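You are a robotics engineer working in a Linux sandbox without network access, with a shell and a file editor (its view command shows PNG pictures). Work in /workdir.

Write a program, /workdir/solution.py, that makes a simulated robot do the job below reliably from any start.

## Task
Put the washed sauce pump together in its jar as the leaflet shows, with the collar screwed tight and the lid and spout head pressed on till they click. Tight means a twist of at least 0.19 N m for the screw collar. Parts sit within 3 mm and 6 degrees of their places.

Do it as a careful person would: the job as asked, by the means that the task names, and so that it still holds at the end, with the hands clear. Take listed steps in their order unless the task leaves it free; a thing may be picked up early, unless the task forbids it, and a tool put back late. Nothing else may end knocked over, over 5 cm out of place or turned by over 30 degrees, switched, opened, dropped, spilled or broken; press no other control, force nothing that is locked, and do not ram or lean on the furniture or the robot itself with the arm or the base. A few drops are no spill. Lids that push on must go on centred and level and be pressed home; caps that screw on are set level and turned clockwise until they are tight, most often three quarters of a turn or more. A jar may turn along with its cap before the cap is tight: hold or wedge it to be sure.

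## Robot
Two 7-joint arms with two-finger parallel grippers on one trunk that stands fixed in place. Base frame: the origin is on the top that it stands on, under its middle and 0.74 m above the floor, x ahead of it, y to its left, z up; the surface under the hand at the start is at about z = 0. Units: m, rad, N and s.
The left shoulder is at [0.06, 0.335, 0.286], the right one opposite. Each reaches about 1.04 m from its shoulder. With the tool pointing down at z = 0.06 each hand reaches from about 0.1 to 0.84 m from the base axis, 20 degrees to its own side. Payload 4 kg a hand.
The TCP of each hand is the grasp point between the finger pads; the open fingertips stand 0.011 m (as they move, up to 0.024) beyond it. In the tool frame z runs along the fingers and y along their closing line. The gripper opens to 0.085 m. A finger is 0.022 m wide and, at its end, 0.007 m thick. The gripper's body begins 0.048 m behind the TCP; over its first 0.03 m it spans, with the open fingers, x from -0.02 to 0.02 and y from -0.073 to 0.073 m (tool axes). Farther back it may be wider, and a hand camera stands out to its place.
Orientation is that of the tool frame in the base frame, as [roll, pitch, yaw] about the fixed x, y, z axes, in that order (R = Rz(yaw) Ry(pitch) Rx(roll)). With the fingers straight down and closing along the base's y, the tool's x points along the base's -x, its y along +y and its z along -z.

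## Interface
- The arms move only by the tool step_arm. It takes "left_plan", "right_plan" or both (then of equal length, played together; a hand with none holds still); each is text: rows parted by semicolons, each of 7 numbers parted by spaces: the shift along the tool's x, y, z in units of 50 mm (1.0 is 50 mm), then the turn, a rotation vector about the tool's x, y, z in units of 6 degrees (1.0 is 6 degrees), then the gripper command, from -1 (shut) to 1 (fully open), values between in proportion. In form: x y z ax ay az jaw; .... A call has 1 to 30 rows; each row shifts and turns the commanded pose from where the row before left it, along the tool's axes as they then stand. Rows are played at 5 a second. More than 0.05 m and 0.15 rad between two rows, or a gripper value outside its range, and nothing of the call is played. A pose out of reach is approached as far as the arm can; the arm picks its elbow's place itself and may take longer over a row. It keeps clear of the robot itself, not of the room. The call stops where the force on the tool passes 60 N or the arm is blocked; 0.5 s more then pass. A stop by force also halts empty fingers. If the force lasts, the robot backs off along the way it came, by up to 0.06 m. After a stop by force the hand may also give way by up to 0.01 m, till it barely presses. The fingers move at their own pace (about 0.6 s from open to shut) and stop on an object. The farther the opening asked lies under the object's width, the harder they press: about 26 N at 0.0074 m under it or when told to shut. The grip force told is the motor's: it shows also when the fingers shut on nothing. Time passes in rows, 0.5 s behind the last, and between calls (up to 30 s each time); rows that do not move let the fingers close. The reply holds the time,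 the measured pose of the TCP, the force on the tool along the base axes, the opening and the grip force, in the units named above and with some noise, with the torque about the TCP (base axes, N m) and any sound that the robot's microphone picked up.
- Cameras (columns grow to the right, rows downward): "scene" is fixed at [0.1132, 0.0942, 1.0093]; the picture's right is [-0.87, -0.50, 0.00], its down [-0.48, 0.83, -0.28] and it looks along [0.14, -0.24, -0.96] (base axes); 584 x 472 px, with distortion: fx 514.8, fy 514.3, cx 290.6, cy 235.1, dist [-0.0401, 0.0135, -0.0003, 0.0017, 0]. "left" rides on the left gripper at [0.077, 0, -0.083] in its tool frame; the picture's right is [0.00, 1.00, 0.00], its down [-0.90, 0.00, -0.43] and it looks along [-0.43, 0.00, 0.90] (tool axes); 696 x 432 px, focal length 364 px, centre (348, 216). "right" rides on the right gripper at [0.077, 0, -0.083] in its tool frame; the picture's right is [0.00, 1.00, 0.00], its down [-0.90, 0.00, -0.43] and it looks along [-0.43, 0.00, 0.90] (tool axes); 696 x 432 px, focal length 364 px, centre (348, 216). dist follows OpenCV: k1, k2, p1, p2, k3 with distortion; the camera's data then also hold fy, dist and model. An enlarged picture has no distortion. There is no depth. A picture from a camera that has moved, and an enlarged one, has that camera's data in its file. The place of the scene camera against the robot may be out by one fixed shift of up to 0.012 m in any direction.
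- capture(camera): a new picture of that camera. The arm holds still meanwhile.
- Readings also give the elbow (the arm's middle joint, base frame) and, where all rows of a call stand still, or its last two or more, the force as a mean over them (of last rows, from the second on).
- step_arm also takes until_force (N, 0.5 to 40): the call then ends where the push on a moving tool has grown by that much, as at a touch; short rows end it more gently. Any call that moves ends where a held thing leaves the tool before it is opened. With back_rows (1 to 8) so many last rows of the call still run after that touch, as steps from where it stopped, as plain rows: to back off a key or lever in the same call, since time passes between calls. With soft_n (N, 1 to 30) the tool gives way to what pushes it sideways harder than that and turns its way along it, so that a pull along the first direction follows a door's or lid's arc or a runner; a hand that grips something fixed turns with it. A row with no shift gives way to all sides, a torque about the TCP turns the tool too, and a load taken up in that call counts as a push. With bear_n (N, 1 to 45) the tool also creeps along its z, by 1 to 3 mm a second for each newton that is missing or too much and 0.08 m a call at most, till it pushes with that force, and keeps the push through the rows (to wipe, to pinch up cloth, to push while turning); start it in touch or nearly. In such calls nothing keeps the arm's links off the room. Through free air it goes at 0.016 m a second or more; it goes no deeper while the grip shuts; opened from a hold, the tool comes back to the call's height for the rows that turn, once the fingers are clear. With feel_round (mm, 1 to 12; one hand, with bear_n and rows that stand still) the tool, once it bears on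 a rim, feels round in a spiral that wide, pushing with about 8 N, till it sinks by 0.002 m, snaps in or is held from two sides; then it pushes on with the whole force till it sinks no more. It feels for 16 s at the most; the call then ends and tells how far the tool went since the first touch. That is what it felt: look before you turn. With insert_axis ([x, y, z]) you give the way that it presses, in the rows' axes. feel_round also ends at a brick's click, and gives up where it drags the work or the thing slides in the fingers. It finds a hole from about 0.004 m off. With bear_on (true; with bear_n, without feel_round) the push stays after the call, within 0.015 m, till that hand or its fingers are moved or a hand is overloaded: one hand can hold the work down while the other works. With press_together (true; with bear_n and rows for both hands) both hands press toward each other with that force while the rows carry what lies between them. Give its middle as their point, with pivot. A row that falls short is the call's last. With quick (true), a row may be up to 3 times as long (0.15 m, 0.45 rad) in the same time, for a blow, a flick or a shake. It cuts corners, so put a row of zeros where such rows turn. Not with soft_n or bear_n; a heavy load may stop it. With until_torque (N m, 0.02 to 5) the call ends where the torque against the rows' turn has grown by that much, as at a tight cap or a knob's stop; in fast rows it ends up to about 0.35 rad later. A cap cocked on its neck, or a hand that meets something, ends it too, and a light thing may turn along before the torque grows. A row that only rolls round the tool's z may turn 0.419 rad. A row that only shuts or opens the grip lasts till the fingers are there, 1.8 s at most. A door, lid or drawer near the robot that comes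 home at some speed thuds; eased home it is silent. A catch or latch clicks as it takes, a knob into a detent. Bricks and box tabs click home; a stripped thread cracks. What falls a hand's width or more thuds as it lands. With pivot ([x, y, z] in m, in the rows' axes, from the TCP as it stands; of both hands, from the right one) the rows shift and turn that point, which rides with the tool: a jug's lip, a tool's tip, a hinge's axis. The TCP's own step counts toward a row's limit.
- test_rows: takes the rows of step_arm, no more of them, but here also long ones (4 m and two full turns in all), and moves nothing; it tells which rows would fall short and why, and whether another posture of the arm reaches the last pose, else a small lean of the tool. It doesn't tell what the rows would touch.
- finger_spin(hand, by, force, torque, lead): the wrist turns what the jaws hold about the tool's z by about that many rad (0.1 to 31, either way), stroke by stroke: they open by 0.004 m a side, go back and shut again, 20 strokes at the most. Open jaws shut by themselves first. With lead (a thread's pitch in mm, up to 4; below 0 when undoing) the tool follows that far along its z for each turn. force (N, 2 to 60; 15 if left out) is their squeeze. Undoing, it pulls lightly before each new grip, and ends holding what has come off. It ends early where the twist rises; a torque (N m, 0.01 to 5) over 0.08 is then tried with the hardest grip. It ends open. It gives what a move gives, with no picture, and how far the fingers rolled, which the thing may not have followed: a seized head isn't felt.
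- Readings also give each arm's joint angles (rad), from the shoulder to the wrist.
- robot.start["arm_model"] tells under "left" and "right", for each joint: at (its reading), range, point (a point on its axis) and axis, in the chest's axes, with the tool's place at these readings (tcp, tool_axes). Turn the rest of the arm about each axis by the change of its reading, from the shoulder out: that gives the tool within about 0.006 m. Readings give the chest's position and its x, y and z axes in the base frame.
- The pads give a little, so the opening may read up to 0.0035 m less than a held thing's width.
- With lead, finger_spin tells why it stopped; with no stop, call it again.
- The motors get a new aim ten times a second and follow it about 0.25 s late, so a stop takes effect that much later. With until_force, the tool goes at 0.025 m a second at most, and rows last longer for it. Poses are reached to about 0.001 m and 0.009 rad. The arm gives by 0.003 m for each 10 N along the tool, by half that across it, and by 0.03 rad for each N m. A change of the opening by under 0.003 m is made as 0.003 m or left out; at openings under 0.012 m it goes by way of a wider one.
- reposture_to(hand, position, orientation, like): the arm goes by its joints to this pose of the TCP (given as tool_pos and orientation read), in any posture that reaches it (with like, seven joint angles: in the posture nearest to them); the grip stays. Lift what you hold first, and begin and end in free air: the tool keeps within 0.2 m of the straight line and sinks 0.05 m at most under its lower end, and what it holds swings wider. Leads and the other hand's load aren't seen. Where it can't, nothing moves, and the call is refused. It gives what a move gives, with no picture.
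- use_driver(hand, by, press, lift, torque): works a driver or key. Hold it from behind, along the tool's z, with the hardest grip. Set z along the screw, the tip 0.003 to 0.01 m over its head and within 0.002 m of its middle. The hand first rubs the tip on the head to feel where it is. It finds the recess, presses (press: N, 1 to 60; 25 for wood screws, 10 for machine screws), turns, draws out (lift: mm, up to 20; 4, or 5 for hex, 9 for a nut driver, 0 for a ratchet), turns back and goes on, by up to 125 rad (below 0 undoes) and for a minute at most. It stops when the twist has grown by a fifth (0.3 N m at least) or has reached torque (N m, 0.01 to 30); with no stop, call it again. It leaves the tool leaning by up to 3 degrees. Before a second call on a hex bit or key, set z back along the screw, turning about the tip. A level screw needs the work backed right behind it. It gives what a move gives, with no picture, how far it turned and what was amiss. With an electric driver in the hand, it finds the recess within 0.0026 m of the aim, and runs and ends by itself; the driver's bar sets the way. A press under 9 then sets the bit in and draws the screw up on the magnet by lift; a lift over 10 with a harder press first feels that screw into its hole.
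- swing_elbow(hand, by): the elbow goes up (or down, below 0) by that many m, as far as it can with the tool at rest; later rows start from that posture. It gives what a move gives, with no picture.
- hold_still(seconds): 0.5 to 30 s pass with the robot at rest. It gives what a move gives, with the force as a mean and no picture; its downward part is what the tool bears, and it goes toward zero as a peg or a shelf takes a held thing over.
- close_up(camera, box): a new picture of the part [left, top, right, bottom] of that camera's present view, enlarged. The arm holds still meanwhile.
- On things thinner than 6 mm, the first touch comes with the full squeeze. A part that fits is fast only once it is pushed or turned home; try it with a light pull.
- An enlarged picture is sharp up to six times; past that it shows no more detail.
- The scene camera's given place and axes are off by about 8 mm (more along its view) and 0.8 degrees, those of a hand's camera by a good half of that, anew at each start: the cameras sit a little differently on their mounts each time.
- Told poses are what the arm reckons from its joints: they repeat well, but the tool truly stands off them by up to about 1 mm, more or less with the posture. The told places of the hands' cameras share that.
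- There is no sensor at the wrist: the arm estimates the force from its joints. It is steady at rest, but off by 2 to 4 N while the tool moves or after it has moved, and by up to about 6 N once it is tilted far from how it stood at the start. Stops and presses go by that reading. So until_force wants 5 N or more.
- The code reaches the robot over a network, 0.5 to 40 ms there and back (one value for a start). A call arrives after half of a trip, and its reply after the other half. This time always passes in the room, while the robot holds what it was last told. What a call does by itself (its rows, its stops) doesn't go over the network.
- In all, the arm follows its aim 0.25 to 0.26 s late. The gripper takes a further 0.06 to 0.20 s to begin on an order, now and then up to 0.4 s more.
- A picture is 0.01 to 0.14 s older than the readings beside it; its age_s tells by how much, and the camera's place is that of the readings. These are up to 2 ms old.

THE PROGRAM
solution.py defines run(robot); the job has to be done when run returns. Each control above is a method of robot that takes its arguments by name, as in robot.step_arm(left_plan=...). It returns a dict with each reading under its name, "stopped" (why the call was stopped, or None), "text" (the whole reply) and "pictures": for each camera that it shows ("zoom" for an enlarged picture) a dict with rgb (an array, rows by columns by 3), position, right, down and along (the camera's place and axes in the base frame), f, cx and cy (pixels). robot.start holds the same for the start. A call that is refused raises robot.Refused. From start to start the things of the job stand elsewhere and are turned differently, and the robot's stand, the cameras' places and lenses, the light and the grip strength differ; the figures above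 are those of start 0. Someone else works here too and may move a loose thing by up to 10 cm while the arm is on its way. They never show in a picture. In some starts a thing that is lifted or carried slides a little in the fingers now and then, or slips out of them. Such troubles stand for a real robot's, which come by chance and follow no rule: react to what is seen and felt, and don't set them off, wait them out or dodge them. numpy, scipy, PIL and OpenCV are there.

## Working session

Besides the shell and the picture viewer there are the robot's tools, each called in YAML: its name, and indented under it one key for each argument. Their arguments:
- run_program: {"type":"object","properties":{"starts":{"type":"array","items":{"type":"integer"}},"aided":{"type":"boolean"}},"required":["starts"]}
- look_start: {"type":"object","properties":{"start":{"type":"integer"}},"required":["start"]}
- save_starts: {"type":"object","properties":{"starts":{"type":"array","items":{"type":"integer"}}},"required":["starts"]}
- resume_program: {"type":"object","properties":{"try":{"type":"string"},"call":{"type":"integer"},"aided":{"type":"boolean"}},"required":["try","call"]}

Start 0 reads:
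time: 0.0
left_tool_pos: [0.4375, 0.1439, 0.3305]
left_orientation: [3.142, 0.0, 3.141]
left_force: [0.0, 0.0, 0.0]
left_ft_torque: [0.0, 0.0, 0.0]
left_opening: 0.0853
left_grasp_force: 0.1
left_joint angles: [-0.054, 0.349, -0.731, 1.45, 0.234, 1.429, 2.463]
left_elbow: [0.199, 0.3451, 0.6829]
right_tool_pos: [0.4042, -0.219, 0.3514]
right_orientation: [-3.141, 0.002, 3.14]
right_force: [0.0, 0.0, 0.0]
right_ft_torque: [0.0, 0.0, 0.0]
right_opening: 0.0853
right_grasp_force: 0.2
right_joint angles: [-0.641, 0.344, -1.302, 1.562, 0.332, 1.489, 2.468]
right_elbow: [0.163, -0.4193, 0.6842]
chest position: [0.0001, -0.0, 0.2859]
chest axes: [[1.0, -0.0002, 0.0], [0.0002, 1.0, 0.0], [0.0, 0.0, 1.0]]
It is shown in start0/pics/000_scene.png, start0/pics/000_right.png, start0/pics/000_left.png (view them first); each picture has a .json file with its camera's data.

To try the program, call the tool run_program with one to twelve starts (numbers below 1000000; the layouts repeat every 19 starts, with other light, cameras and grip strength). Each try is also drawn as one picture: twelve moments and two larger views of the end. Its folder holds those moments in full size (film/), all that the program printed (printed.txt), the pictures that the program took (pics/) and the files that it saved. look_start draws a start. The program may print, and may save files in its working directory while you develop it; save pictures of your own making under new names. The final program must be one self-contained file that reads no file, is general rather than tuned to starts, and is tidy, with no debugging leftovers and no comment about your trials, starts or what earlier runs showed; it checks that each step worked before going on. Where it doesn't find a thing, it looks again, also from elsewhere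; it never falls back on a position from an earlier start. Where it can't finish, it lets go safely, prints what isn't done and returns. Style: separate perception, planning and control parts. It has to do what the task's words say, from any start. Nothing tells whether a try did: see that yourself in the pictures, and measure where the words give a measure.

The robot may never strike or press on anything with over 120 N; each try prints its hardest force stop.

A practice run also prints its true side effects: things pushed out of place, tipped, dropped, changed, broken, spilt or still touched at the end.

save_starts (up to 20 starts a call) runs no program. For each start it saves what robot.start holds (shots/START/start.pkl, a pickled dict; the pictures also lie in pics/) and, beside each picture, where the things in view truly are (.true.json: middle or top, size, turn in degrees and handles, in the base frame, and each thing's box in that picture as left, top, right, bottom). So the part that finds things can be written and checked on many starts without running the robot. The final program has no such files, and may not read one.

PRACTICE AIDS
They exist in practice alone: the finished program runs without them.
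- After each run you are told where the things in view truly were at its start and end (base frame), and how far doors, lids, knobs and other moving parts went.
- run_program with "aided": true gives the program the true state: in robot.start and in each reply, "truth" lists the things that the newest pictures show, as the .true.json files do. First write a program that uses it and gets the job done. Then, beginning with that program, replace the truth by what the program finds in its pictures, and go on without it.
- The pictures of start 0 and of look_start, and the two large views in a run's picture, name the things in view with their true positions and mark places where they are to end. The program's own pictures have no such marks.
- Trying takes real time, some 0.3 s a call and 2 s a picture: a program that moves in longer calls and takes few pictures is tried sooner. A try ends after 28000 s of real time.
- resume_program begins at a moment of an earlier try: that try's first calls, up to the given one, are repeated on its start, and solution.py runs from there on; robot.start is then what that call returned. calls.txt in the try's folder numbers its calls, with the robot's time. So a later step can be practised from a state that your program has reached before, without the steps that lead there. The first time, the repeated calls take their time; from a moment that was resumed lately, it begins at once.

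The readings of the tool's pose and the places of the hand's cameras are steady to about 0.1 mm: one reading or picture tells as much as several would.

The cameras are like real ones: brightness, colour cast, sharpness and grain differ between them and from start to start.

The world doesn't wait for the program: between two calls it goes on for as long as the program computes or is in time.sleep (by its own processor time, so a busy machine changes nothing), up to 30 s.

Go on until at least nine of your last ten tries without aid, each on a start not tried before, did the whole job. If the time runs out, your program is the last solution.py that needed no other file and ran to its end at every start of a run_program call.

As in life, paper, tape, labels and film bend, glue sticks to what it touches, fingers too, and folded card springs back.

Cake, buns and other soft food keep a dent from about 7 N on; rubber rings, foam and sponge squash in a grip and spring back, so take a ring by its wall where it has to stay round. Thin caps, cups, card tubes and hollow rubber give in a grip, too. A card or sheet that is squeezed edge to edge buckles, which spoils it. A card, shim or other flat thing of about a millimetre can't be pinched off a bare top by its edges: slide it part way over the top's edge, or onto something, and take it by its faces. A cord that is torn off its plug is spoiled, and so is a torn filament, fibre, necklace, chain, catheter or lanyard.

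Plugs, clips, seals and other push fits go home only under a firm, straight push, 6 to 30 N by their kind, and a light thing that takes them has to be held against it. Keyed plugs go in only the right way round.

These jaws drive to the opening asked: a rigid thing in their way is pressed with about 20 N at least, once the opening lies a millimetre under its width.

```bash
cd /workdir; ls -laR . | head -60; cat start0/pics/*.json
```

```text
.:
total 16
drwxr-xr-x  4 agent agent 4096 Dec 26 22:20 .
drwxr-xr-x 22 root  root  4096 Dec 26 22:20 ..
drwxr-xr-x  2 agent agent 4096 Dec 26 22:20 pics
drwxr-xr-x  3 agent agent 4096 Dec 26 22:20 start0

./pics:
total 8
drwxr-xr-x 2 agent agent 4096 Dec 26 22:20 .
drwxr-xr-x 4 agent agent 4096 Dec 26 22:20 ..

./start0:
total 12
drwxr-xr-x 3 agent agent 4096 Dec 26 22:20 .
drwxr-xr-x 4 agent agent 4096 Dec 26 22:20 ..
drwxr-xr-x 2 agent agent 4096 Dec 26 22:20 pics

./start0/pics:
total 1296
drwxr-xr-x 2 agent agent   4096 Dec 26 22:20 .
drwxr-xr-x 3 agent agent   4096 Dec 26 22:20 ..
-rw-r--r-- 1 agent agent    194 Jan  1  1970 000_left.json
-rw-r--r-- 1 agent agent 434964 Jan  1  1970 000_left.png
-rw-r--r-- 1 agent agent    191 Jan  1  1970 000_right.json
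-rw-r--r-- 1 agent agent 456506 Jan  1  1970 000_right.png
-rw-r--r-- 1 agent agent    278 Jan  1  1970 000_scene.json
-rw-r--r-- 1 agent agent 407689 Jan  1  1970 000_scene.png
{"position": [0.36, 0.1422, 0.4134], "right": [-0.0001, 1.0, 0.0009], "down": [0.9023, -0.0003, 0.4312], "along": [0.4312, 0.0008, -0.9023], "f": 363.7, "cx": 348.0, "cy": 216.0, "age_s": 0.022}{"position": [0.3272, -0.218, 0.4339], "right": [0.0009, 1.0, 0.0005], "down": [0.9022, -0.0011, 0.4313], "along": [0.4313, 0.0, -0.9022], "f": 363.7, "cx": 348.0, "cy": 216.0, "age_s": 0.03}{"position": [0.1132, 0.0942, 1.0093], "right": [-0.8665, -0.4992, 0.0], "down": [-0.4789, 0.8314, -0.2819], "along": [0.1407, -0.2443, -0.9594], "f": 514.8, "cx": 290.6, "cy": 235.1, "fy": 514.3, "dist": [-0.0401, 0.0135, -0.0003, 0.0017, 0], "model": "radial", "age_s": 0.075}
```

View /workdir/start0/pics/000_scene.png

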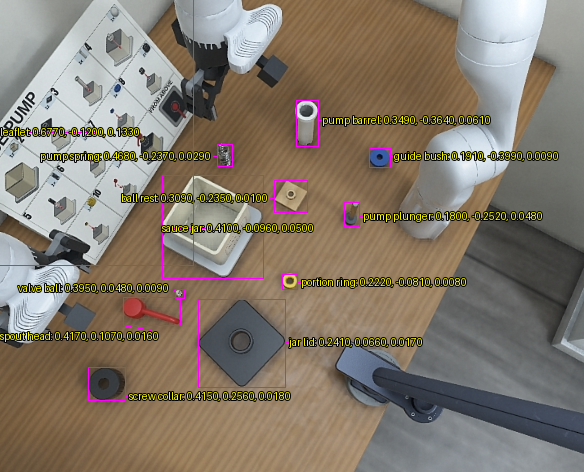

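View /workdir/start0/pics/000_right.png

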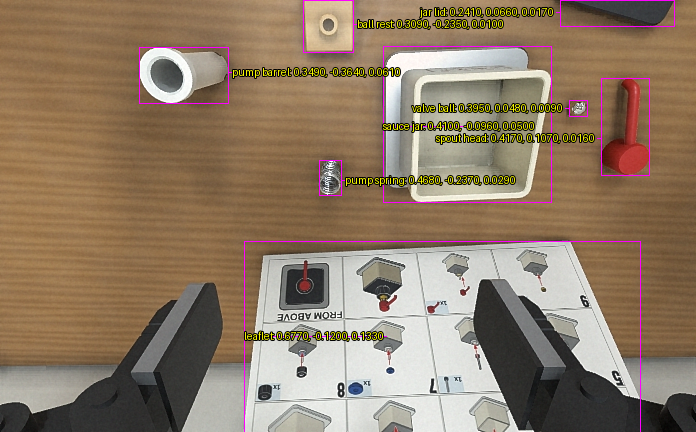

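View /workdir/start0/pics/000_left.png

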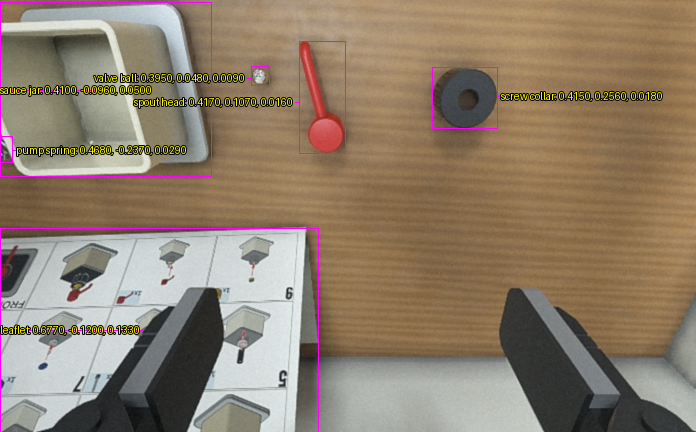

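save_starts:
  starts: [0,1,2,3,4,5,6,7,8,9,10,11,12,13,14,15,16,17,18]

```text
shots/0: start.pkl, pics/000_scene.true.json, pics/000_right.true.json, pics/000_left.true.json
shots/1: start.pkl, pics/000_scene.true.json, pics/000_right.true.json, pics/000_left.true.json
shots/2: start.pkl, pics/000_scene.true.json, pics/000_right.true.json, pics/000_left.true.json
shots/3: start.pkl, pics/000_scene.true.json, pics/000_right.true.json, pics/000_left.true.json
shots/4: start.pkl, pics/000_scene.true.json, pics/000_right.true.json, pics/000_left.true.json
shots/5: start.pkl, pics/000_scene.true.json, pics/000_right.true.json, pics/000_left.true.json
shots/6: start.pkl, pics/000_scene.true.json, pics/000_right.true.json, pics/000_left.true.json
shots/7: start.pkl, pics/000_scene.true.json, pics/000_right.true.json, pics/000_left.true.json
shots/8: start.pkl, pics/000_scene.true.json, pics/000_right.true.json, pics/000_left.true.json
shots/9: start.pkl, pics/000_scene.true.json, pics/000_right.true.json, pics/000_left.true.json
shots/10: start.pkl, pics/000_scene.true.json, pics/000_right.true.json, pics/000_left.true.json
shots/11: start.pkl, pics/000_scene.true.json, pics/000_right.true.json, pics/000_left.true.json
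shots/12: start.pkl, pics/000_scene.true.json, pics/000_right.true.json, pics/000_left.true.json
shots/13: start.pkl, pics/000_scene.true.json, pics/000_right.true.json, pics/000_left.true.json
shots/14: start.pkl, pics/000_scene.true.json, pics/000_right.true.json, pics/000_left.true.json
shots/15: start.pkl, pics/000_scene.true.json, pics/000_right.true.json, pics/000_left.true.json
shots/16: start.pkl, pics/000_scene.true.json, pics/000_right.true.json, pics/000_left.true.json
shots/17: start.pkl, pics/000_scene.true.json, pics/000_right.true.json, pics/000_left.true.json
shots/18: start.pkl, pics/000_scene.true.json, pics/000_right.true.json, pics/000_left.true.json
```

```bash
cd /workdir; ls -la shots/0 shots/0/pics; cat shots/0/pics/000_scene.true.json; echo; python3 -c "
import pickle
d=pickle.load(open('shots/0/start.pkl','rb'))
for k,v in d.items():
    if k=='pictures':
        for c,p in v.items(): print(c,{a:(b.shape if a=='rgb' else b) for a,b in p.items()})
    else: print(k,v)
"; nproc; free -g; python3 -V; pip list 2>/dev/null
```

```text
shots/0:
total 2588
drwxr-xr-x  3 agent agent    4096 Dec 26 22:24 .
drwxr-xr-x 21 agent agent    4096 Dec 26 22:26 ..
drwxr-xr-x  2 agent agent    4096 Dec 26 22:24 pics
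-rw-r--r--  1 agent agent 2635730 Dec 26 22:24 start.pkl

shots/0/pics:
total 1324
drwxr-xr-x 2 agent agent   4096 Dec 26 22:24 .
drwxr-xr-x 3 agent agent   4096 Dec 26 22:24 ..
-rw-r--r-- 1 agent agent    194 Jan  1  1970 000_left.json
-rw-r--r-- 1 agent agent 452566 Jan  1  1970 000_left.png
-rw-r--r-- 1 agent agent   1872 Jan  1  1970 000_left.true.json
-rw-r--r-- 1 agent agent    191 Jan  1  1970 000_right.json
-rw-r--r-- 1 agent agent 466554 Jan  1  1970 000_right.png
-rw-r--r-- 1 agent agent   1934 Jan  1  1970 000_right.true.json
-rw-r--r-- 1 agent agent    278 Jan  1  1970 000_scene.json
-rw-r--r-- 1 agent agent 399947 Jan  1  1970 000_scene.png
-rw-r--r-- 1 agent agent   2056 Jan  1  1970 000_scene.true.json
{"time_s": 0.0, "things": [{"name": "sauce jar", "centre": [0.41, -0.096, 0.05], "size": [0.154, 0.154, 0.1], "yaw": -88.0, "tilt": 0, "foot_top_z": [0.0, 0.1], "box": [162, 175, 263, 278]}, {"name": "pump barrel", "centre": [0.349, -0.364, 0.061], "size": [0.041, 0.041, 0.122], "yaw": -33.0, "tilt": 0, "foot_top_z": [0.0, 0.122], "box": [296, 100, 318, 146]}, {"name": "valve ball", "centre": [0.395, 0.048, 0.009], "size": [0.018, 0.018, 0.018], "yaw": 100.0, "tilt": 0, "foot_top_z": [0.0, 0.018], "box": [175, 289, 184, 298]}, {"name": "pump spring", "centre": [0.468, -0.237, 0.029], "size": [0.024, 0.024, 0.058], "yaw": -12.0, "tilt": 0, "foot_top_z": [0.0, 0.058], "box": [217, 144, 232, 166]}, {"name": "pump plunger", "centre": [0.18, -0.252, 0.048], "size": [0.025, 0.025, 0.096], "yaw": 142.0, "tilt": 0, "foot_top_z": [0.0, 0.096], "box": [344, 202, 359, 226]}, {"name": "guide bush", "centre": [0.191, -0.399, 0.009], "size": [0.04, 0.04, 0.017], "yaw": 133.0, "tilt": 0, "foot_top_z": [0.0, 0.017], "box": [369, 148, 390, 167]}, {"name": "portion ring", "centre":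 [0.222, -0.081, 0.008], "size": [0.027, 0.027, 0.016], "yaw": -18.0, "tilt": 0, "foot_top_z": [0.0, 0.016], "box": [282, 274, 297, 289]}, {"name": "jar lid", "centre": [0.241, 0.066, 0.017], "size": [0.122, 0.122, 0.034], "yaw": -13.0, "tilt": 0, "foot_top_z": [0.0, 0.034], "box": [198, 299, 285, 387]}, {"name": "screw collar", "centre": [0.415, 0.256, 0.018], "size": [0.056, 0.056, 0.036], "yaw": -153.0, "tilt": 0, "foot_top_z": [0.0, 0.036], "box": [88, 367, 125, 400]}, {"name": "spout head", "centre": [0.417, 0.107, 0.016], "size": [0.038, 0.11, 0.032], "yaw": -77.0, "tilt": 0, "foot_top_z": [0.0, 0.032], "box": [123, 297, 180, 325]}, {"name": "ball rest", "centre": [0.309, -0.235, 0.01], "size": [0.05, 0.05, 0.02], "yaw": -90.0, "tilt": 0, "foot_top_z": [0.0, 0.02], "box": [274, 180, 307, 212]}, {"name": "leaflet", "centre": [0.677, -0.12, 0.133], "size": [0.42, 0.193, 0.265], "yaw": -88.0, "tilt": 0, "foot_top_z": [0.0, 0.265], "box": [-3, -5, 193, 265]}]}
stopped None
text time: 0.0
left_tool_pos: [0.4375, 0.1439, 0.3305]
left_orientation: [3.142, 0.0, 3.141]
left_force: [0.0, 0.0, 0.0]
left_ft_torque: [0.0, 0.0, 0.0]
left_opening: 0.0853
left_grasp_force: 0.1
left_joint angles: [-0.054, 0.349, -0.731, 1.45, 0.234, 1.429, 2.463]
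left_elbow: [0.199, 0.3451, 0.6829]
right_tool_pos: [0.4042, -0.219, 0.3514]
right_orientation: [-3.141, 0.002, 3.14]
right_force: [0.0, 0.0, 0.0]
right_ft_torque: [0.0, 0.0, 0.0]
right_opening: 0.0853
right_grasp_force: 0.2
right_joint angles: [-0.641, 0.344, -1.302, 1.562, 0.332, 1.489, 2.468]
right_elbow: [0.163, -0.4193, 0.6842]
chest position: [0.0001, -0.0, 0.2859]
chest axes: [[1.0, -0.0002, 0.0], [0.0002, 1.0, 0.0], [0.0, 0.0, 1.0]]
time 0.0
left_tool_pos [0.4375, 0.1439, 0.3305]
left_orientation [3.142, 0.0, 3.141]
left_force [0.0, 0.0, 0.0]
left_ft_torque [0.0, 0.0, 0.0]
left_opening 0.0853
left_grasp_force 0.1
left_joint angles [-0.054, 0.349, -0.731, 1.45, 0.234, 1.429, 2.463]
left_elbow [0.199, 0.3451, 0.6829]
right_tool_pos [0.4042, -0.219, 0.3514]
right_orientation [-3.141, 0.002, 3.14]
right_force [0.0, 0.0, 0.0]
right_ft_torque [0.0, 0.0, 0.0]
right_opening 0.0853
right_grasp_force 0.2
right_joint angles [-0.641, 0.344, -1.302, 1.562, 0.332, 1.489, 2.468]
right_elbow [0.163, -0.4193, 0.6842]
chest position [0.0001, -0.0, 0.2859]
chest axes [[1.0, -0.0002, 0.0], [0.0002, 1.0, 0.0], [0.0, 0.0, 1.0]]
scene {'position': array([0.1132, 0.0942, 1.0093]), 'right': array([-0.8665, -0.4992,  0.    ]), 'down': array([-0.4789,  0.8314, -0.2819]), 'along': array([ 0.1407, -0.2443, -0.9594]), 'f': 514.8, 'cx': 290.6, 'cy': 235.1, 'fy': 514.3, 'dist': array([-0.0401,  0.0135, -0.0003,  0.0017,  0.    ]), 'model': 'radial', 'age_s': 0.075, 'rgb': (472, 584, 3)}
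right {'position': array([ 0.3272, -0.218 ,  0.4339]), 'right': array([9.e-04, 1.e+00, 5.e-04]), 'down': array([ 0.9022, -0.0011,  0.4313]), 'along': array([ 0.4313,  0.    , -0.9022]), 'f': 363.7, 'cx': 348.0, 'cy': 216.0, 'age_s': 0.03, 'rgb': (432, 696, 3)}
left {'position': array([0.36  , 0.1422, 0.4134]), 'right': array([-1.e-04,  1.e+00,  9.e-04]), 'down': array([ 9.023e-01, -3.000e-04,  4.312e-01]), 'along': array([ 4.312e-01,  8.000e-04, -9.023e-01]), 'f': 363.7, 'cx': 348.0, 'cy': 216.0, 'age_s': 0.022, 'rgb': (432, 696, 3)}
arm_model {'left': {'at': [-0.05411, 0.34854, -0.73077, 1.45072, 0.233, 1.43012, 2.46249], 'range': [[-3.05433, 3.05433], [-2.19911, 2.19911], [-3.05433, 3.05433], [0.03491, 2.53073], [-3.05433, 3.05433], [-2.04204, 2.04204], [-3.05433, 3.05433]], 'point': [[0.06, 0.33, -0.1283], [0.0597, 0.3354, 0.0], [0.1311, 0.3456, 0.1978], [0.1991, 0.3446, 0.3969], [0.356, 0.21, 0.3692], [0.4375, 0.144, 0.3544], [0.4375, 0.1439, 0.187]], 'axis': [[0.0, 0.0, -1.0], [-0.0541, 0.9985, 0.0], [0.3411, 0.0185, 0.9399], [0.5861, 0.7775, -0.228], [0.7705, -0.6219, -0.1399], [0.6282, 0.7781, 0.0007], [0.0007, 0.0004, -1.0]], 'slides': [False, False, False, False, False, False, False], 'tcp': [0.4376, 0.1439, 0.0449], 'tool_axes': [[-1.0, 0.0001, -0.0007], [0.0001, 1.0, 0.0004], [0.0007, 0.0004, -1.0]]}, 'right': {'at': [-0.64141, 0.34331, -1.30184, 1.56155, 0.33196, 1.48911, 2.46807], 'range': [[-3.05433, 3.05433], [-2.19911, 2.19911], [-3.05433, 3.05433], [0.03491, 2.53073], [-3.05433, 3.05433], [-2.04204, 2.04204], [-3.05433, 3.05433]], 'point': [[0.06, -0.33, -0.1283], [0.0568, -0.3343, 0.0], [0.1097, -0.3818, 0.1981], [0.1628, -0.4193, 0.3983], [0.3217, -0.2851, 0.3836], [0.4042, -0.2192, 0.375], [0.4043, -0.219, 0.2076]], 'axis': [[0.0, 0.0, 1.0], [0.5983,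 0.8013, 0.0], [-0.2697, 0.2013, -0.9417], [-0.5684, 0.7561, 0.3244], [-0.7798, -0.6208, 0.0807], [-0.6229, 0.7823, -0.0004], [-0.0009, -0.0002, 1.0]], 'slides': [False, False, False, False, False, False, False], 'tcp': [0.4044, -0.219, 0.0655], 'tool_axes': [[-1.0, 0.001, -0.0009], [0.001, 1.0, 0.0002], [0.0009, 0.0002, -1.0]]}}
2
               total        used        free      shared  buff/cache   available
Mem:               3           0           3           0           0           3
Swap:              0           0           0
Python 3.13.15
```

```bash
cd /workdir; python3 -c "
import numpy, scipy, cv2, PIL; print(numpy.__version__, scipy.__version__, cv2.__version__, PIL.__version__)
"; python3 -c "
import json
for s in range(19):
    print('--- start',s)
    th={}
    for c in ['scene','left','right']:
        for t in json.load(open(f'shots/{s}/pics/000_{c}.true.json'))['things']:
            th.setdefault(t['name'],t)
    for n,t in th.items():
        print('  ',n,t['centre'],t['size'],t['yaw'],t['tilt'],{k:v for k,v in t.items() if k not in ('name','centre','size','yaw','tilt','box','foot_top_z')})
"
python3 -c "
import cv2,numpy as np
ims=[cv2.imread(f'shots/{s}/pics/000_scene.png') for s in range(19)]
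print([i.shape for i in ims])
"
```

```text
2.3.5 1.16.1 4.12.0 12.3.0
--- start 0
   sauce jar [0.41, -0.096, 0.05] [0.154, 0.154, 0.1] -88.0 0 {}
   pump barrel [0.349, -0.364, 0.061] [0.041, 0.041, 0.122] -33.0 0 {}
   valve ball [0.395, 0.048, 0.009] [0.018, 0.018, 0.018] 100.0 0 {}
   pump spring [0.468, -0.237, 0.029] [0.024, 0.024, 0.058] -12.0 0 {}
   pump plunger [0.18, -0.252, 0.048] [0.025, 0.025, 0.096] 142.0 0 {}
   guide bush [0.191, -0.399, 0.009] [0.04, 0.04, 0.017] 133.0 0 {}
   portion ring [0.222, -0.081, 0.008] [0.027, 0.027, 0.016] -18.0 0 {}
   jar lid [0.241, 0.066, 0.017] [0.122, 0.122, 0.034] -13.0 0 {}
   screw collar [0.415, 0.256, 0.018] [0.056, 0.056, 0.036] -153.0 0 {}
   spout head [0.417, 0.107, 0.016] [0.038, 0.11, 0.032] -77.0 0 {}
   ball rest [0.309, -0.235, 0.01] [0.05, 0.05, 0.02] -90.0 0 {}
   leaflet [0.677, -0.12, 0.133] [0.42, 0.193, 0.265] -88.0 0 {}
--- start 1
   sauce jar [0.277, 0.047, 0.05] [0.154, 0.154, 0.1] 79.0 0 {}
   pump barrel [0.333, -0.242, 0.061] [0.041, 0.041, 0.122] -131.0 0 {}
   valve ball [0.544, -0.025, 0.009] [0.018, 0.018, 0.018] -121.0 0 {}
   pump spring [0.45, -0.048, 0.029] [0.024, 0.024, 0.058] -52.0 0 {}
   pump plunger [0.504, -0.132, 0.048] [0.025, 0.025, 0.096] 45.0 0 {}
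   guide bush [0.434, -0.154, 0.009] [0.04, 0.04, 0.017] 100.0 0 {}
   jar lid [0.306, 0.237, 0.017] [0.122, 0.122, 0.034] 160.0 0 {}
   screw collar [0.477, 0.02, 0.018] [0.056, 0.056, 0.036] 110.0 0 {}
   spout head [0.482, 0.333, 0.016] [0.038, 0.11, 0.032] -177.0 0 {}
   ball rest [0.309, -0.135, 0.01] [0.05, 0.05, 0.02] -90.0 0 {}
   leaflet [0.675, 0.035, 0.133] [0.42, 0.193, 0.265] -89.0 0 {}
--- start 2
   sauce jar [0.368, 0.01, 0.05] [0.154, 0.154, 0.1] 172.0 0 {}
   pump barrel [0.377, 0.154, 0.061] [0.041, 0.041, 0.122] -26.0 0 {}
   valve ball [0.414, -0.35, 0.009] [0.018, 0.018, 0.018] 172.0 0 {}
   pump spring [0.186, -0.04, 0.029] [0.024, 0.024, 0.058] 101.0 0 {}
   pump plunger [0.516, -0.112, 0.048] [0.025, 0.025, 0.096] 108.0 0 {}
   guide bush [0.381, -0.146, 0.009] [0.04, 0.04, 0.017] 136.0 0 {}
   portion ring [0.331, -0.381, 0.008] [0.027, 0.027, 0.016] 178.0 0 {}
   jar lid [0.188, 0.2, 0.017] [0.122, 0.122, 0.034] -117.0 0 {}
   screw collar [0.361, 0.281, 0.018] [0.056, 0.056, 0.036] -106.0 0 {}
   spout head [0.296, 0.43, 0.016] [0.038, 0.11, 0.032] 149.0 0 {}
   ball rest [0.309, -0.135, 0.01] [0.05, 0.05, 0.02] -90.0 0 {}
   leaflet [0.67, 0.066, 0.133] [0.42, 0.193, 0.265] -94.0 0 {}
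--- start 3
   sauce jar [0.268, -0.021, 0.05] [0.154, 0.154, 0.1] -94.0 0 {}
   pump barrel [0.412, -0.33, 0.061] [0.041, 0.041, 0.122] -94.0 0 {}
   valve ball [0.44, 0.031, 0.009] [0.018, 0.018, 0.018] -136.0 0 {}
   pump spring [0.185, -0.278, 0.029] [0.024, 0.024, 0.058] -121.0 0 {}
   pump plunger [0.432, -0.416, 0.048] [0.025, 0.025, 0.096] 85.0 0 {}
   guide bush [0.428, -0.104, 0.009] [0.04, 0.04, 0.017] 67.0 0 {}
   portion ring [0.385, -0.222, 0.008] [0.027, 0.027, 0.016] -120.0 0 {}
   jar lid [0.241, 0.162, 0.017] [0.122, 0.122, 0.034] -106.0 0 {}
   screw collar [0.377, 0.326, 0.018] [0.056, 0.056, 0.036] 143.0 0 {}
   spout head [0.422, 0.141, 0.016] [0.038, 0.11, 0.032] -100.0 0 {}
   leaflet [0.609, -0.105, 0.133] [0.42, 0.193, 0.265] -89.0 0 {}
   ball rest [0.259, -0.185, 0.01] [0.05, 0.05, 0.02] -90.0 0 {}
--- start 4
   sauce jar [0.362, 0.089, 0.05] [0.154, 0.154, 0.1] 86.0 0 {}
   pump barrel [0.417, -0.105, 0.061] [0.041, 0.041, 0.122] 143.0 0 {}
   valve ball [0.291, -0.237, 0.009] [0.018, 0.018, 0.018] 178.0 0 {}
   pump spring [0.542, -0.015, 0.029] [0.024, 0.024, 0.058] -106.0 0 {}
   pump plunger [0.494, -0.191, 0.048] [0.025, 0.025, 0.096] 116.0 0 {}
   guide bush [0.128, -0.061, 0.009] [0.04, 0.04, 0.017] 56.0 0 {}
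   portion ring [0.393, -0.307, 0.008] [0.027, 0.027, 0.016] -178.0 0 {}
   jar lid [0.226, 0.257, 0.017] [0.122, 0.122, 0.034] 179.0 0 {}
   screw collar [0.356, 0.32, 0.018] [0.056, 0.056, 0.036] 156.0 0 {}
   spout head [0.473, 0.472, 0.016] [0.038, 0.11, 0.032] 80.0 0 {}
   leaflet [0.673, 0.103, 0.133] [0.42, 0.193, 0.265] -91.0 0 {}
   ball rest [0.309, -0.035, 0.01] [0.05, 0.05, 0.02] -90.0 0 {}
--- start 5
   sauce jar [0.332, 0.124, 0.05] [0.154, 0.154, 0.1] -13.0 0 {}
   pump barrel [0.331, -0.139, 0.061] [0.041, 0.041, 0.122] 112.0 0 {}
   valve ball [0.45, -0.239, 0.009] [0.018, 0.018, 0.018] 40.0 0 {}
   pump spring [0.425, -0.159, 0.029] [0.024, 0.024, 0.058] 99.0 0 {}
   pump plunger [0.18, -0.231, 0.048] [0.025, 0.025, 0.096] 165.0 0 {}
   guide bush [0.172, -0.111, 0.009] [0.04, 0.04, 0.017] -38.0 0 {}
   portion ring [0.478, -0.032, 0.008] [0.027, 0.027, 0.016] -111.0 0 {}
   jar lid [0.339, 0.335, 0.017] [0.122, 0.122, 0.034] -101.0 0 {}
   screw collar [0.483, 0.326, 0.018] [0.056, 0.056, 0.036] -43.0 0 {}
   spout head [0.162, 0.226, 0.016] [0.038, 0.11, 0.032] -173.0 0 {}
   leaflet [0.656, 0.098, 0.133] [0.42, 0.193, 0.265] -88.0 0 {}
   ball rest [0.309, -0.035, 0.01] [0.05, 0.05, 0.02] -90.0 0 {}
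--- start 6
   sauce jar [0.221, 0.073, 0.05] [0.154, 0.154, 0.1] -6.0 0 {}
   pump barrel [0.396, -0.321, 0.061] [0.041, 0.041, 0.122] -28.0 0 {}
   valve ball [0.399, -0.071, 0.009] [0.018, 0.018, 0.018] 8.0 0 {}
   pump spring [0.465, -0.177, 0.029] [0.024, 0.024, 0.058] -58.0 0 {}
   pump plunger [0.352, -0.064, 0.048] [0.025, 0.025, 0.096] -80.0 0 {}
   guide bush [0.345, -0.135, 0.009] [0.04, 0.04, 0.017] -79.0 0 {}
   portion ring [0.482, -0.051, 0.008] [0.027, 0.027, 0.016] 156.0 0 {}
   jar lid [0.3, 0.242, 0.017] [0.122, 0.122, 0.034] 177.0 0 {}
   screw collar [0.473, 0.224, 0.018] [0.056, 0.056, 0.036] -179.0 0 {}
   spout head [0.391, 0.099, 0.016] [0.038, 0.11, 0.032] -38.0 0 {}
   ball rest [0.259, -0.085, 0.01] [0.05, 0.05, 0.02] -90.0 0 {}
   leaflet [0.638, 0.055, 0.133] [0.42, 0.193, 0.265] -90.0 0 {}
--- start 7
   sauce jar [0.299, -0.049, 0.05] [0.154, 0.154, 0.1] -101.0 0 {}
   pump barrel [0.434, -0.183, 0.061] [0.041, 0.041, 0.122] 80.0 0 {}
   valve ball [0.229, -0.302, 0.009] [0.018, 0.018, 0.018] -110.0 0 {}
   pump spring [0.152, 0.062, 0.029] [0.024, 0.024, 0.058] -114.0 0 {}
   pump plunger [0.157, -0.131, 0.048] [0.025, 0.025, 0.096] -173.0 0 {}
   guide bush [0.325, -0.334, 0.009] [0.04, 0.04, 0.017] -25.0 0 {}
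   portion ring [0.407, -0.298, 0.008] [0.027, 0.027, 0.016] 130.0 0 {}
   jar lid [0.24, 0.162, 0.017] [0.122, 0.122, 0.034] 176.0 0 {}
   screw collar [0.449, -0.03, 0.018] [0.056, 0.056, 0.036] -127.0 0 {}
   spout head [0.397, 0.23, 0.016] [0.038, 0.11, 0.032] 118.0 0 {}
   leaflet [0.628, 0.006, 0.133] [0.42, 0.193, 0.265] -91.0 0 {}
--- start 8
   sauce jar [0.282, -0.002, 0.05] [0.154, 0.154, 0.1] 83.0 0 {}
   pump barrel [0.436, -0.042, 0.061] [0.041, 0.041, 0.122] -120.0 0 {}
   valve ball [0.289, -0.427, 0.009] [0.018, 0.018, 0.018] 63.0 0 {}
   pump spring [0.295, -0.272, 0.029] [0.024, 0.024, 0.058] 148.0 0 {}
   pump plunger [0.422, -0.211, 0.048] [0.025, 0.025, 0.096] -95.0 0 {}
   guide bush [0.348, -0.326, 0.009] [0.04, 0.04, 0.017] -176.0 0 {}
   portion ring [0.264, -0.407, 0.008] [0.027, 0.027, 0.016] 144.0 0 {}
   jar lid [0.226, 0.219, 0.017] [0.122, 0.122, 0.034] -126.0 0 {}
   screw collar [0.195, 0.371, 0.018] [0.056, 0.056, 0.036] 125.0 0 {}
   spout head [0.433, 0.358, 0.016] [0.038, 0.11, 0.032] 68.0 0 {}
   leaflet [0.682, -0.039, 0.133] [0.42, 0.193, 0.265] -89.0 0 {}
   ball rest [0.309, -0.135, 0.01] [0.05, 0.05, 0.02] -90.0 0 {}
--- start 9
   sauce jar [0.385, 0.001, 0.05] [0.154, 0.154, 0.1] 169.0 0 {}
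   pump barrel [0.353, -0.241, 0.061] [0.041, 0.041, 0.122] 26.0 0 {}
   valve ball [0.331, -0.374, 0.009] [0.018, 0.018, 0.018] 11.0 0 {}
   pump spring [0.211, 0.016, 0.029] [0.024, 0.024, 0.058] 122.0 0 {}
   pump plunger [0.092, -0.217, 0.048] [0.025, 0.025, 0.096] -110.0 0 {}
   portion ring [0.142, 0.007, 0.008] [0.027, 0.027, 0.016] -94.0 0 {}
   jar lid [0.189, 0.147, 0.017] [0.122, 0.122, 0.034] 14.0 0 {}
   screw collar [0.387, 0.265, 0.018] [0.056, 0.056, 0.036] 0.0 0 {}
   spout head [0.485, 0.375, 0.016] [0.038, 0.11, 0.032] -119.0 0 {}
   leaflet [0.622, 0.04, 0.133] [0.42, 0.193, 0.265] -88.0 0 {}
   ball rest [0.259, -0.135, 0.01] [0.05, 0.05, 0.02] -90.0 0 {}
--- start 10
   sauce jar [0.243, -0.022, 0.05] [0.154, 0.154, 0.1] 73.0 0 {}
   pump barrel [0.169, -0.374, 0.061] [0.041, 0.041, 0.122] 64.0 0 {}
   valve ball [0.376, -0.434, 0.009] [0.018, 0.018, 0.018] -53.0 0 {}
   pump spring [0.444, -0.336, 0.029] [0.024, 0.024, 0.058] -146.0 0 {}
   pump plunger [0.383, -0.151, 0.048] [0.025, 0.025, 0.096] 95.0 0 {}
   guide bush [0.274, -0.261, 0.009] [0.04, 0.04, 0.017] 124.0 0 {}
   portion ring [0.319, -0.182, 0.008] [0.027, 0.027, 0.016] -81.0 0 {}
   jar lid [0.127, 0.172, 0.017] [0.122, 0.122, 0.034] 110.0 0 {}
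   screw collar [0.214, 0.315, 0.018] [0.056, 0.056, 0.036] -163.0 0 {}
   spout head [0.392, 0.115, 0.016] [0.038, 0.11, 0.032] 83.0 0 {}
   leaflet [0.592, -0.021, 0.133] [0.42, 0.193, 0.265] -84.0 0 {}
   ball rest [0.259, -0.185, 0.01] [0.05, 0.05, 0.02] -90.0 0 {}
--- start 11
   sauce jar [0.205, 0.094, 0.05] [0.154, 0.154, 0.1] 9.0 0 {}
   pump barrel [0.326, -0.196, 0.061] [0.041, 0.041, 0.122] -163.0 0 {}
   valve ball [0.425, -0.14, 0.009] [0.018, 0.018, 0.018] -142.0 0 {}
   pump spring [0.095, -0.201, 0.029] [0.024, 0.024, 0.058] -164.0 0 {}
   pump plunger [0.4, -0.204, 0.048] [0.025, 0.025, 0.096] -77.0 0 {}
   guide bush [0.396, -0.052, 0.009] [0.04, 0.04, 0.017] -80.0 0 {}
   portion ring [0.467, 0.027, 0.008] [0.027, 0.027, 0.016] 123.0 0 {}
   jar lid [0.243, 0.316, 0.017] [0.122, 0.122, 0.034] 160.0 0 {}
   screw collar [0.437, 0.205, 0.018] [0.056, 0.056, 0.036] 78.0 0 {}
   spout head [0.38, 0.081, 0.016] [0.038, 0.11, 0.032] -33.0 0 {}
   leaflet [0.638, 0.055, 0.133] [0.42, 0.193, 0.265] -90.0 0 {}
   ball rest [0.259, -0.085, 0.01] [0.05, 0.05, 0.02] -90.0 0 {}
--- start 12
   sauce jar [0.457, 0.086, 0.05] [0.154, 0.154, 0.1] -3.0 0 {}
   pump barrel [0.385, -0.377, 0.061] [0.041, 0.041, 0.122] 55.0 0 {}
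   valve ball [0.448, -0.327, 0.009] [0.018, 0.018, 0.018] 109.0 0 {}
   pump spring [0.319, 0.141, 0.029] [0.024, 0.024, 0.058] -136.0 0 {}
   pump plunger [0.293, -0.173, 0.048] [0.025, 0.025, 0.096] 34.0 0 {}
   guide bush [0.383, -0.134, 0.009] [0.04, 0.04, 0.017] -9.0 0 {}
   portion ring [0.474, -0.116, 0.008] [0.027, 0.027, 0.016] -107.0 0 {}
   jar lid [0.232, 0.274, 0.017] [0.122, 0.122, 0.034] -3.0 0 {}
   screw collar [0.307, 0.388, 0.018] [0.056, 0.056, 0.036] -167.0 0 {}
   spout head [0.397, 0.241, 0.016] [0.038, 0.11, 0.032] -141.0 0 {}
   leaflet [0.665, 0.047, 0.133] [0.42, 0.193, 0.265] -88.0 0 {}
   ball rest [0.309, -0.085, 0.01] [0.05, 0.05, 0.02] -90.0 0 {}
--- start 13
   sauce jar [0.421, 0.108, 0.05] [0.154, 0.154, 0.1] -24.0 0 {}
   pump barrel [0.545, -0.114, 0.061] [0.041, 0.041, 0.122] 156.0 0 {}
   valve ball [0.511, 0.245, 0.009] [0.018, 0.018, 0.018] 27.0 0 {}
   pump spring [0.232, 0.082, 0.029] [0.024, 0.024, 0.058] 15.0 0 {}
   pump plunger [0.53, -0.181, 0.048] [0.025, 0.025, 0.096] -174.0 0 {}
   guide bush [0.202, -0.192, 0.009] [0.04, 0.04, 0.017] 73.0 0 {}
   portion ring [0.395, -0.182, 0.008] [0.027, 0.027, 0.016] -153.0 0 {}
   jar lid [0.345, 0.299, 0.017] [0.122, 0.122, 0.034] -87.0 0 {}
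   screw collar [0.211, 0.404, 0.018] [0.056, 0.056, 0.036] -10.0 0 {}
   spout head [0.399, 0.436, 0.016] [0.038, 0.11, 0.032] -132.0 0 {}
   leaflet [0.651, 0.202, 0.133] [0.42, 0.193, 0.265] -86.0 0 {}
   ball rest [0.309, -0.035, 0.01] [0.05, 0.05, 0.02] -90.0 0 {}
--- start 14
   sauce jar [0.373, 0.006, 0.05] [0.154, 0.154, 0.1] -106.0 0 {}
   pump barrel [0.534, -0.05, 0.061] [0.041, 0.041, 0.122] -59.0 0 {}
   valve ball [0.26, -0.317, 0.009] [0.018, 0.018, 0.018] 60.0 0 {}
   pump spring [0.23, -0.077, 0.029] [0.024, 0.024, 0.058] -23.0 0 {}
   pump plunger [0.152, -0.083, 0.048] [0.025, 0.025, 0.096] 56.0 0 {}
   guide bush [0.495, -0.302, 0.009] [0.04, 0.04, 0.017] 118.0 0 {}
   portion ring [0.363, -0.39, 0.008] [0.027, 0.027, 0.016] 131.0 0 {}
   jar lid [0.312, 0.233, 0.017] [0.122, 0.122, 0.034] -95.0 0 {}
   screw collar [0.444, 0.402, 0.018] [0.056, 0.056, 0.036] 87.0 0 {}
   spout head [0.483, 0.272, 0.016] [0.038, 0.11, 0.032] -156.0 0 {}
   ball rest [0.309, -0.135, 0.01] [0.05, 0.05, 0.02] -90.0 0 {}
   leaflet [0.688, 0.005, 0.133] [0.42, 0.193, 0.265] -90.0 0 {}
--- start 15
   sauce jar [0.289, 0.047, 0.05] [0.154, 0.154, 0.1] -177.0 0 {}
   pump barrel [0.339, -0.096, 0.061] [0.041, 0.041, 0.122] -116.0 0 {}
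   valve ball [0.272, -0.285, 0.009] [0.018, 0.018, 0.018] 125.0 0 {}
   pump spring [0.394, -0.301, 0.029] [0.024, 0.024, 0.058] -119.0 0 {}
   pump plunger [0.396, -0.247, 0.048] [0.025, 0.025, 0.096] 54.0 0 {}
   guide bush [0.422, -0.123, 0.009] [0.04, 0.04, 0.017] -12.0 0 {}
   portion ring [0.227, -0.175, 0.008] [0.027, 0.027, 0.016] -168.0 0 {}
   jar lid [0.42, 0.35, 0.017] [0.122, 0.122, 0.034] 84.0 0 {}
   screw collar [0.233, 0.261, 0.018] [0.056, 0.056, 0.036] -3.0 0 {}
   spout head [0.445, 0.067, 0.016] [0.038, 0.11, 0.032] 30.0 0 {}
   leaflet [0.619, 0.053, 0.133] [0.42, 0.193, 0.265] -87.0 0 {}
   ball rest [0.259, -0.085, 0.01] [0.05, 0.05, 0.02] -90.0 0 {}
--- start 16
   sauce jar [0.412, 0.029, 0.05] [0.154, 0.154, 0.1] -36.0 0 {}
   pump barrel [0.141, 0.025, 0.061] [0.041, 0.041, 0.122] -170.0 0 {}
   valve ball [0.452, -0.24, 0.009] [0.018, 0.018, 0.018] -102.0 0 {}
   pump spring [0.262, 0.007, 0.029] [0.024, 0.024, 0.058] 86.0 0 {}
   pump plunger [0.195, -0.13, 0.048] [0.025, 0.025, 0.096] 85.0 0 {}
   guide bush [0.24, -0.353, 0.009] [0.04, 0.04, 0.017] 137.0 0 {}
   portion ring [0.437, -0.308, 0.008] [0.027, 0.027, 0.016] 47.0 0 {}
   jar lid [0.431, 0.393, 0.017] [0.122, 0.122, 0.034] 3.0 0 {}
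   screw collar [0.296, 0.236, 0.018] [0.056, 0.056, 0.036] 107.0 0 {}
   spout head [0.193, 0.17, 0.016] [0.038, 0.11, 0.032] -44.0 0 {}
   leaflet [0.649, -0.039, 0.133] [0.42, 0.193, 0.265] -93.0 0 {}
   ball rest [0.309, -0.135, 0.01] [0.05, 0.05, 0.02] -90.0 0 {}
--- start 17
   sauce jar [0.363, 0.127, 0.05] [0.154, 0.154, 0.1] -156.0 0 {}
   pump barrel [0.497, -0.033, 0.061] [0.041, 0.041, 0.122] 18.0 0 {}
   valve ball [0.232, 0.195, 0.009] [0.018, 0.018, 0.018] -68.0 0 {}
   pump spring [0.35, -0.355, 0.029] [0.024, 0.024, 0.058] 26.0 0 {}
   pump plunger [0.386, -0.014, 0.048] [0.025, 0.025, 0.096] 35.0 0 {}
   guide bush [0.193, -0.067, 0.009] [0.04, 0.04, 0.017] -179.0 0 {}
   portion ring [0.51, 0.08, 0.008] [0.027, 0.027, 0.016] 55.0 0 {}
   jar lid [0.465, 0.345, 0.017] [0.122, 0.122, 0.034] 170.0 0 {}
   screw collar [0.519, 0.195, 0.018] [0.056, 0.056, 0.036] -59.0 0 {}
   spout head [0.202, 0.36, 0.016] [0.038, 0.11, 0.032] -56.0 0 {}
   ball rest [0.309, -0.085, 0.01] [0.05, 0.05, 0.02] -90.0 0 {}
   leaflet [0.68, 0.04, 0.133] [0.42, 0.193, 0.265] -91.0 0 {}
--- start 18
   sauce jar [0.194, -0.018, 0.05] [0.154, 0.154, 0.1] 175.0 0 {}
   pump barrel [0.331, -0.27, 0.061] [0.041, 0.041, 0.122] -170.0 0 {}
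   valve ball [0.352, -0.45, 0.009] [0.018, 0.018, 0.018] -37.0 0 {}
   pump spring [0.408, -0.294, 0.029] [0.024, 0.024, 0.058] 11.0 0 {}
   pump plunger [0.289, -0.176, 0.048] [0.025, 0.025, 0.096] 52.0 0 {}
   guide bush [0.148, -0.275, 0.009] [0.04, 0.04, 0.017] -27.0 0 {}
   portion ring [0.266, -0.3, 0.008] [0.027, 0.027, 0.016] 130.0 0 {}
   jar lid [0.401, -0.091, 0.017] [0.122, 0.122, 0.034] -175.0 0 {}
   screw collar [0.25, 0.176, 0.018] [0.056, 0.056, 0.036] -154.0 0 {}
   spout head [0.382, 0.057, 0.016] [0.038, 0.11, 0.032] 47.0 0 {}
   leaflet [0.592, -0.079, 0.133] [0.42, 0.193, 0.265] -89.0 0 {}
[(472, 584, 3), (472, 584, 3), (472, 584, 3), (472, 584, 3), (472, 584, 3), (472, 584, 3), (472, 584, 3), (472, 584, 3), (472, 584, 3), (472, 584, 3), (472, 584, 3), (472, 584, 3), (472, 584, 3), (472, 584, 3), (472, 584, 3), (472, 584, 3), (472, 584, 3), (472, 584, 3), (472, 584, 3)]
```

```bash
cd /workdir; mkdir -p v; python3 -c "
import cv2,numpy as np
ims=[cv2.imread(f'shots/{s}/pics/000_scene.png') for s in range(19)]+[np.zeros((472,584,3),np.uint8)]
for k in range(0,19,6):
    g=ims[k:k+6]
    while len(g)<6: g.append(np.zeros((472,584,3),np.uint8))
    cv2.imwrite(f'v/scenes{k}.png',np.vstack([np.hstack(g[:3]),np.hstack(g[3:6])]))
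"
```

```text
(no output)
```

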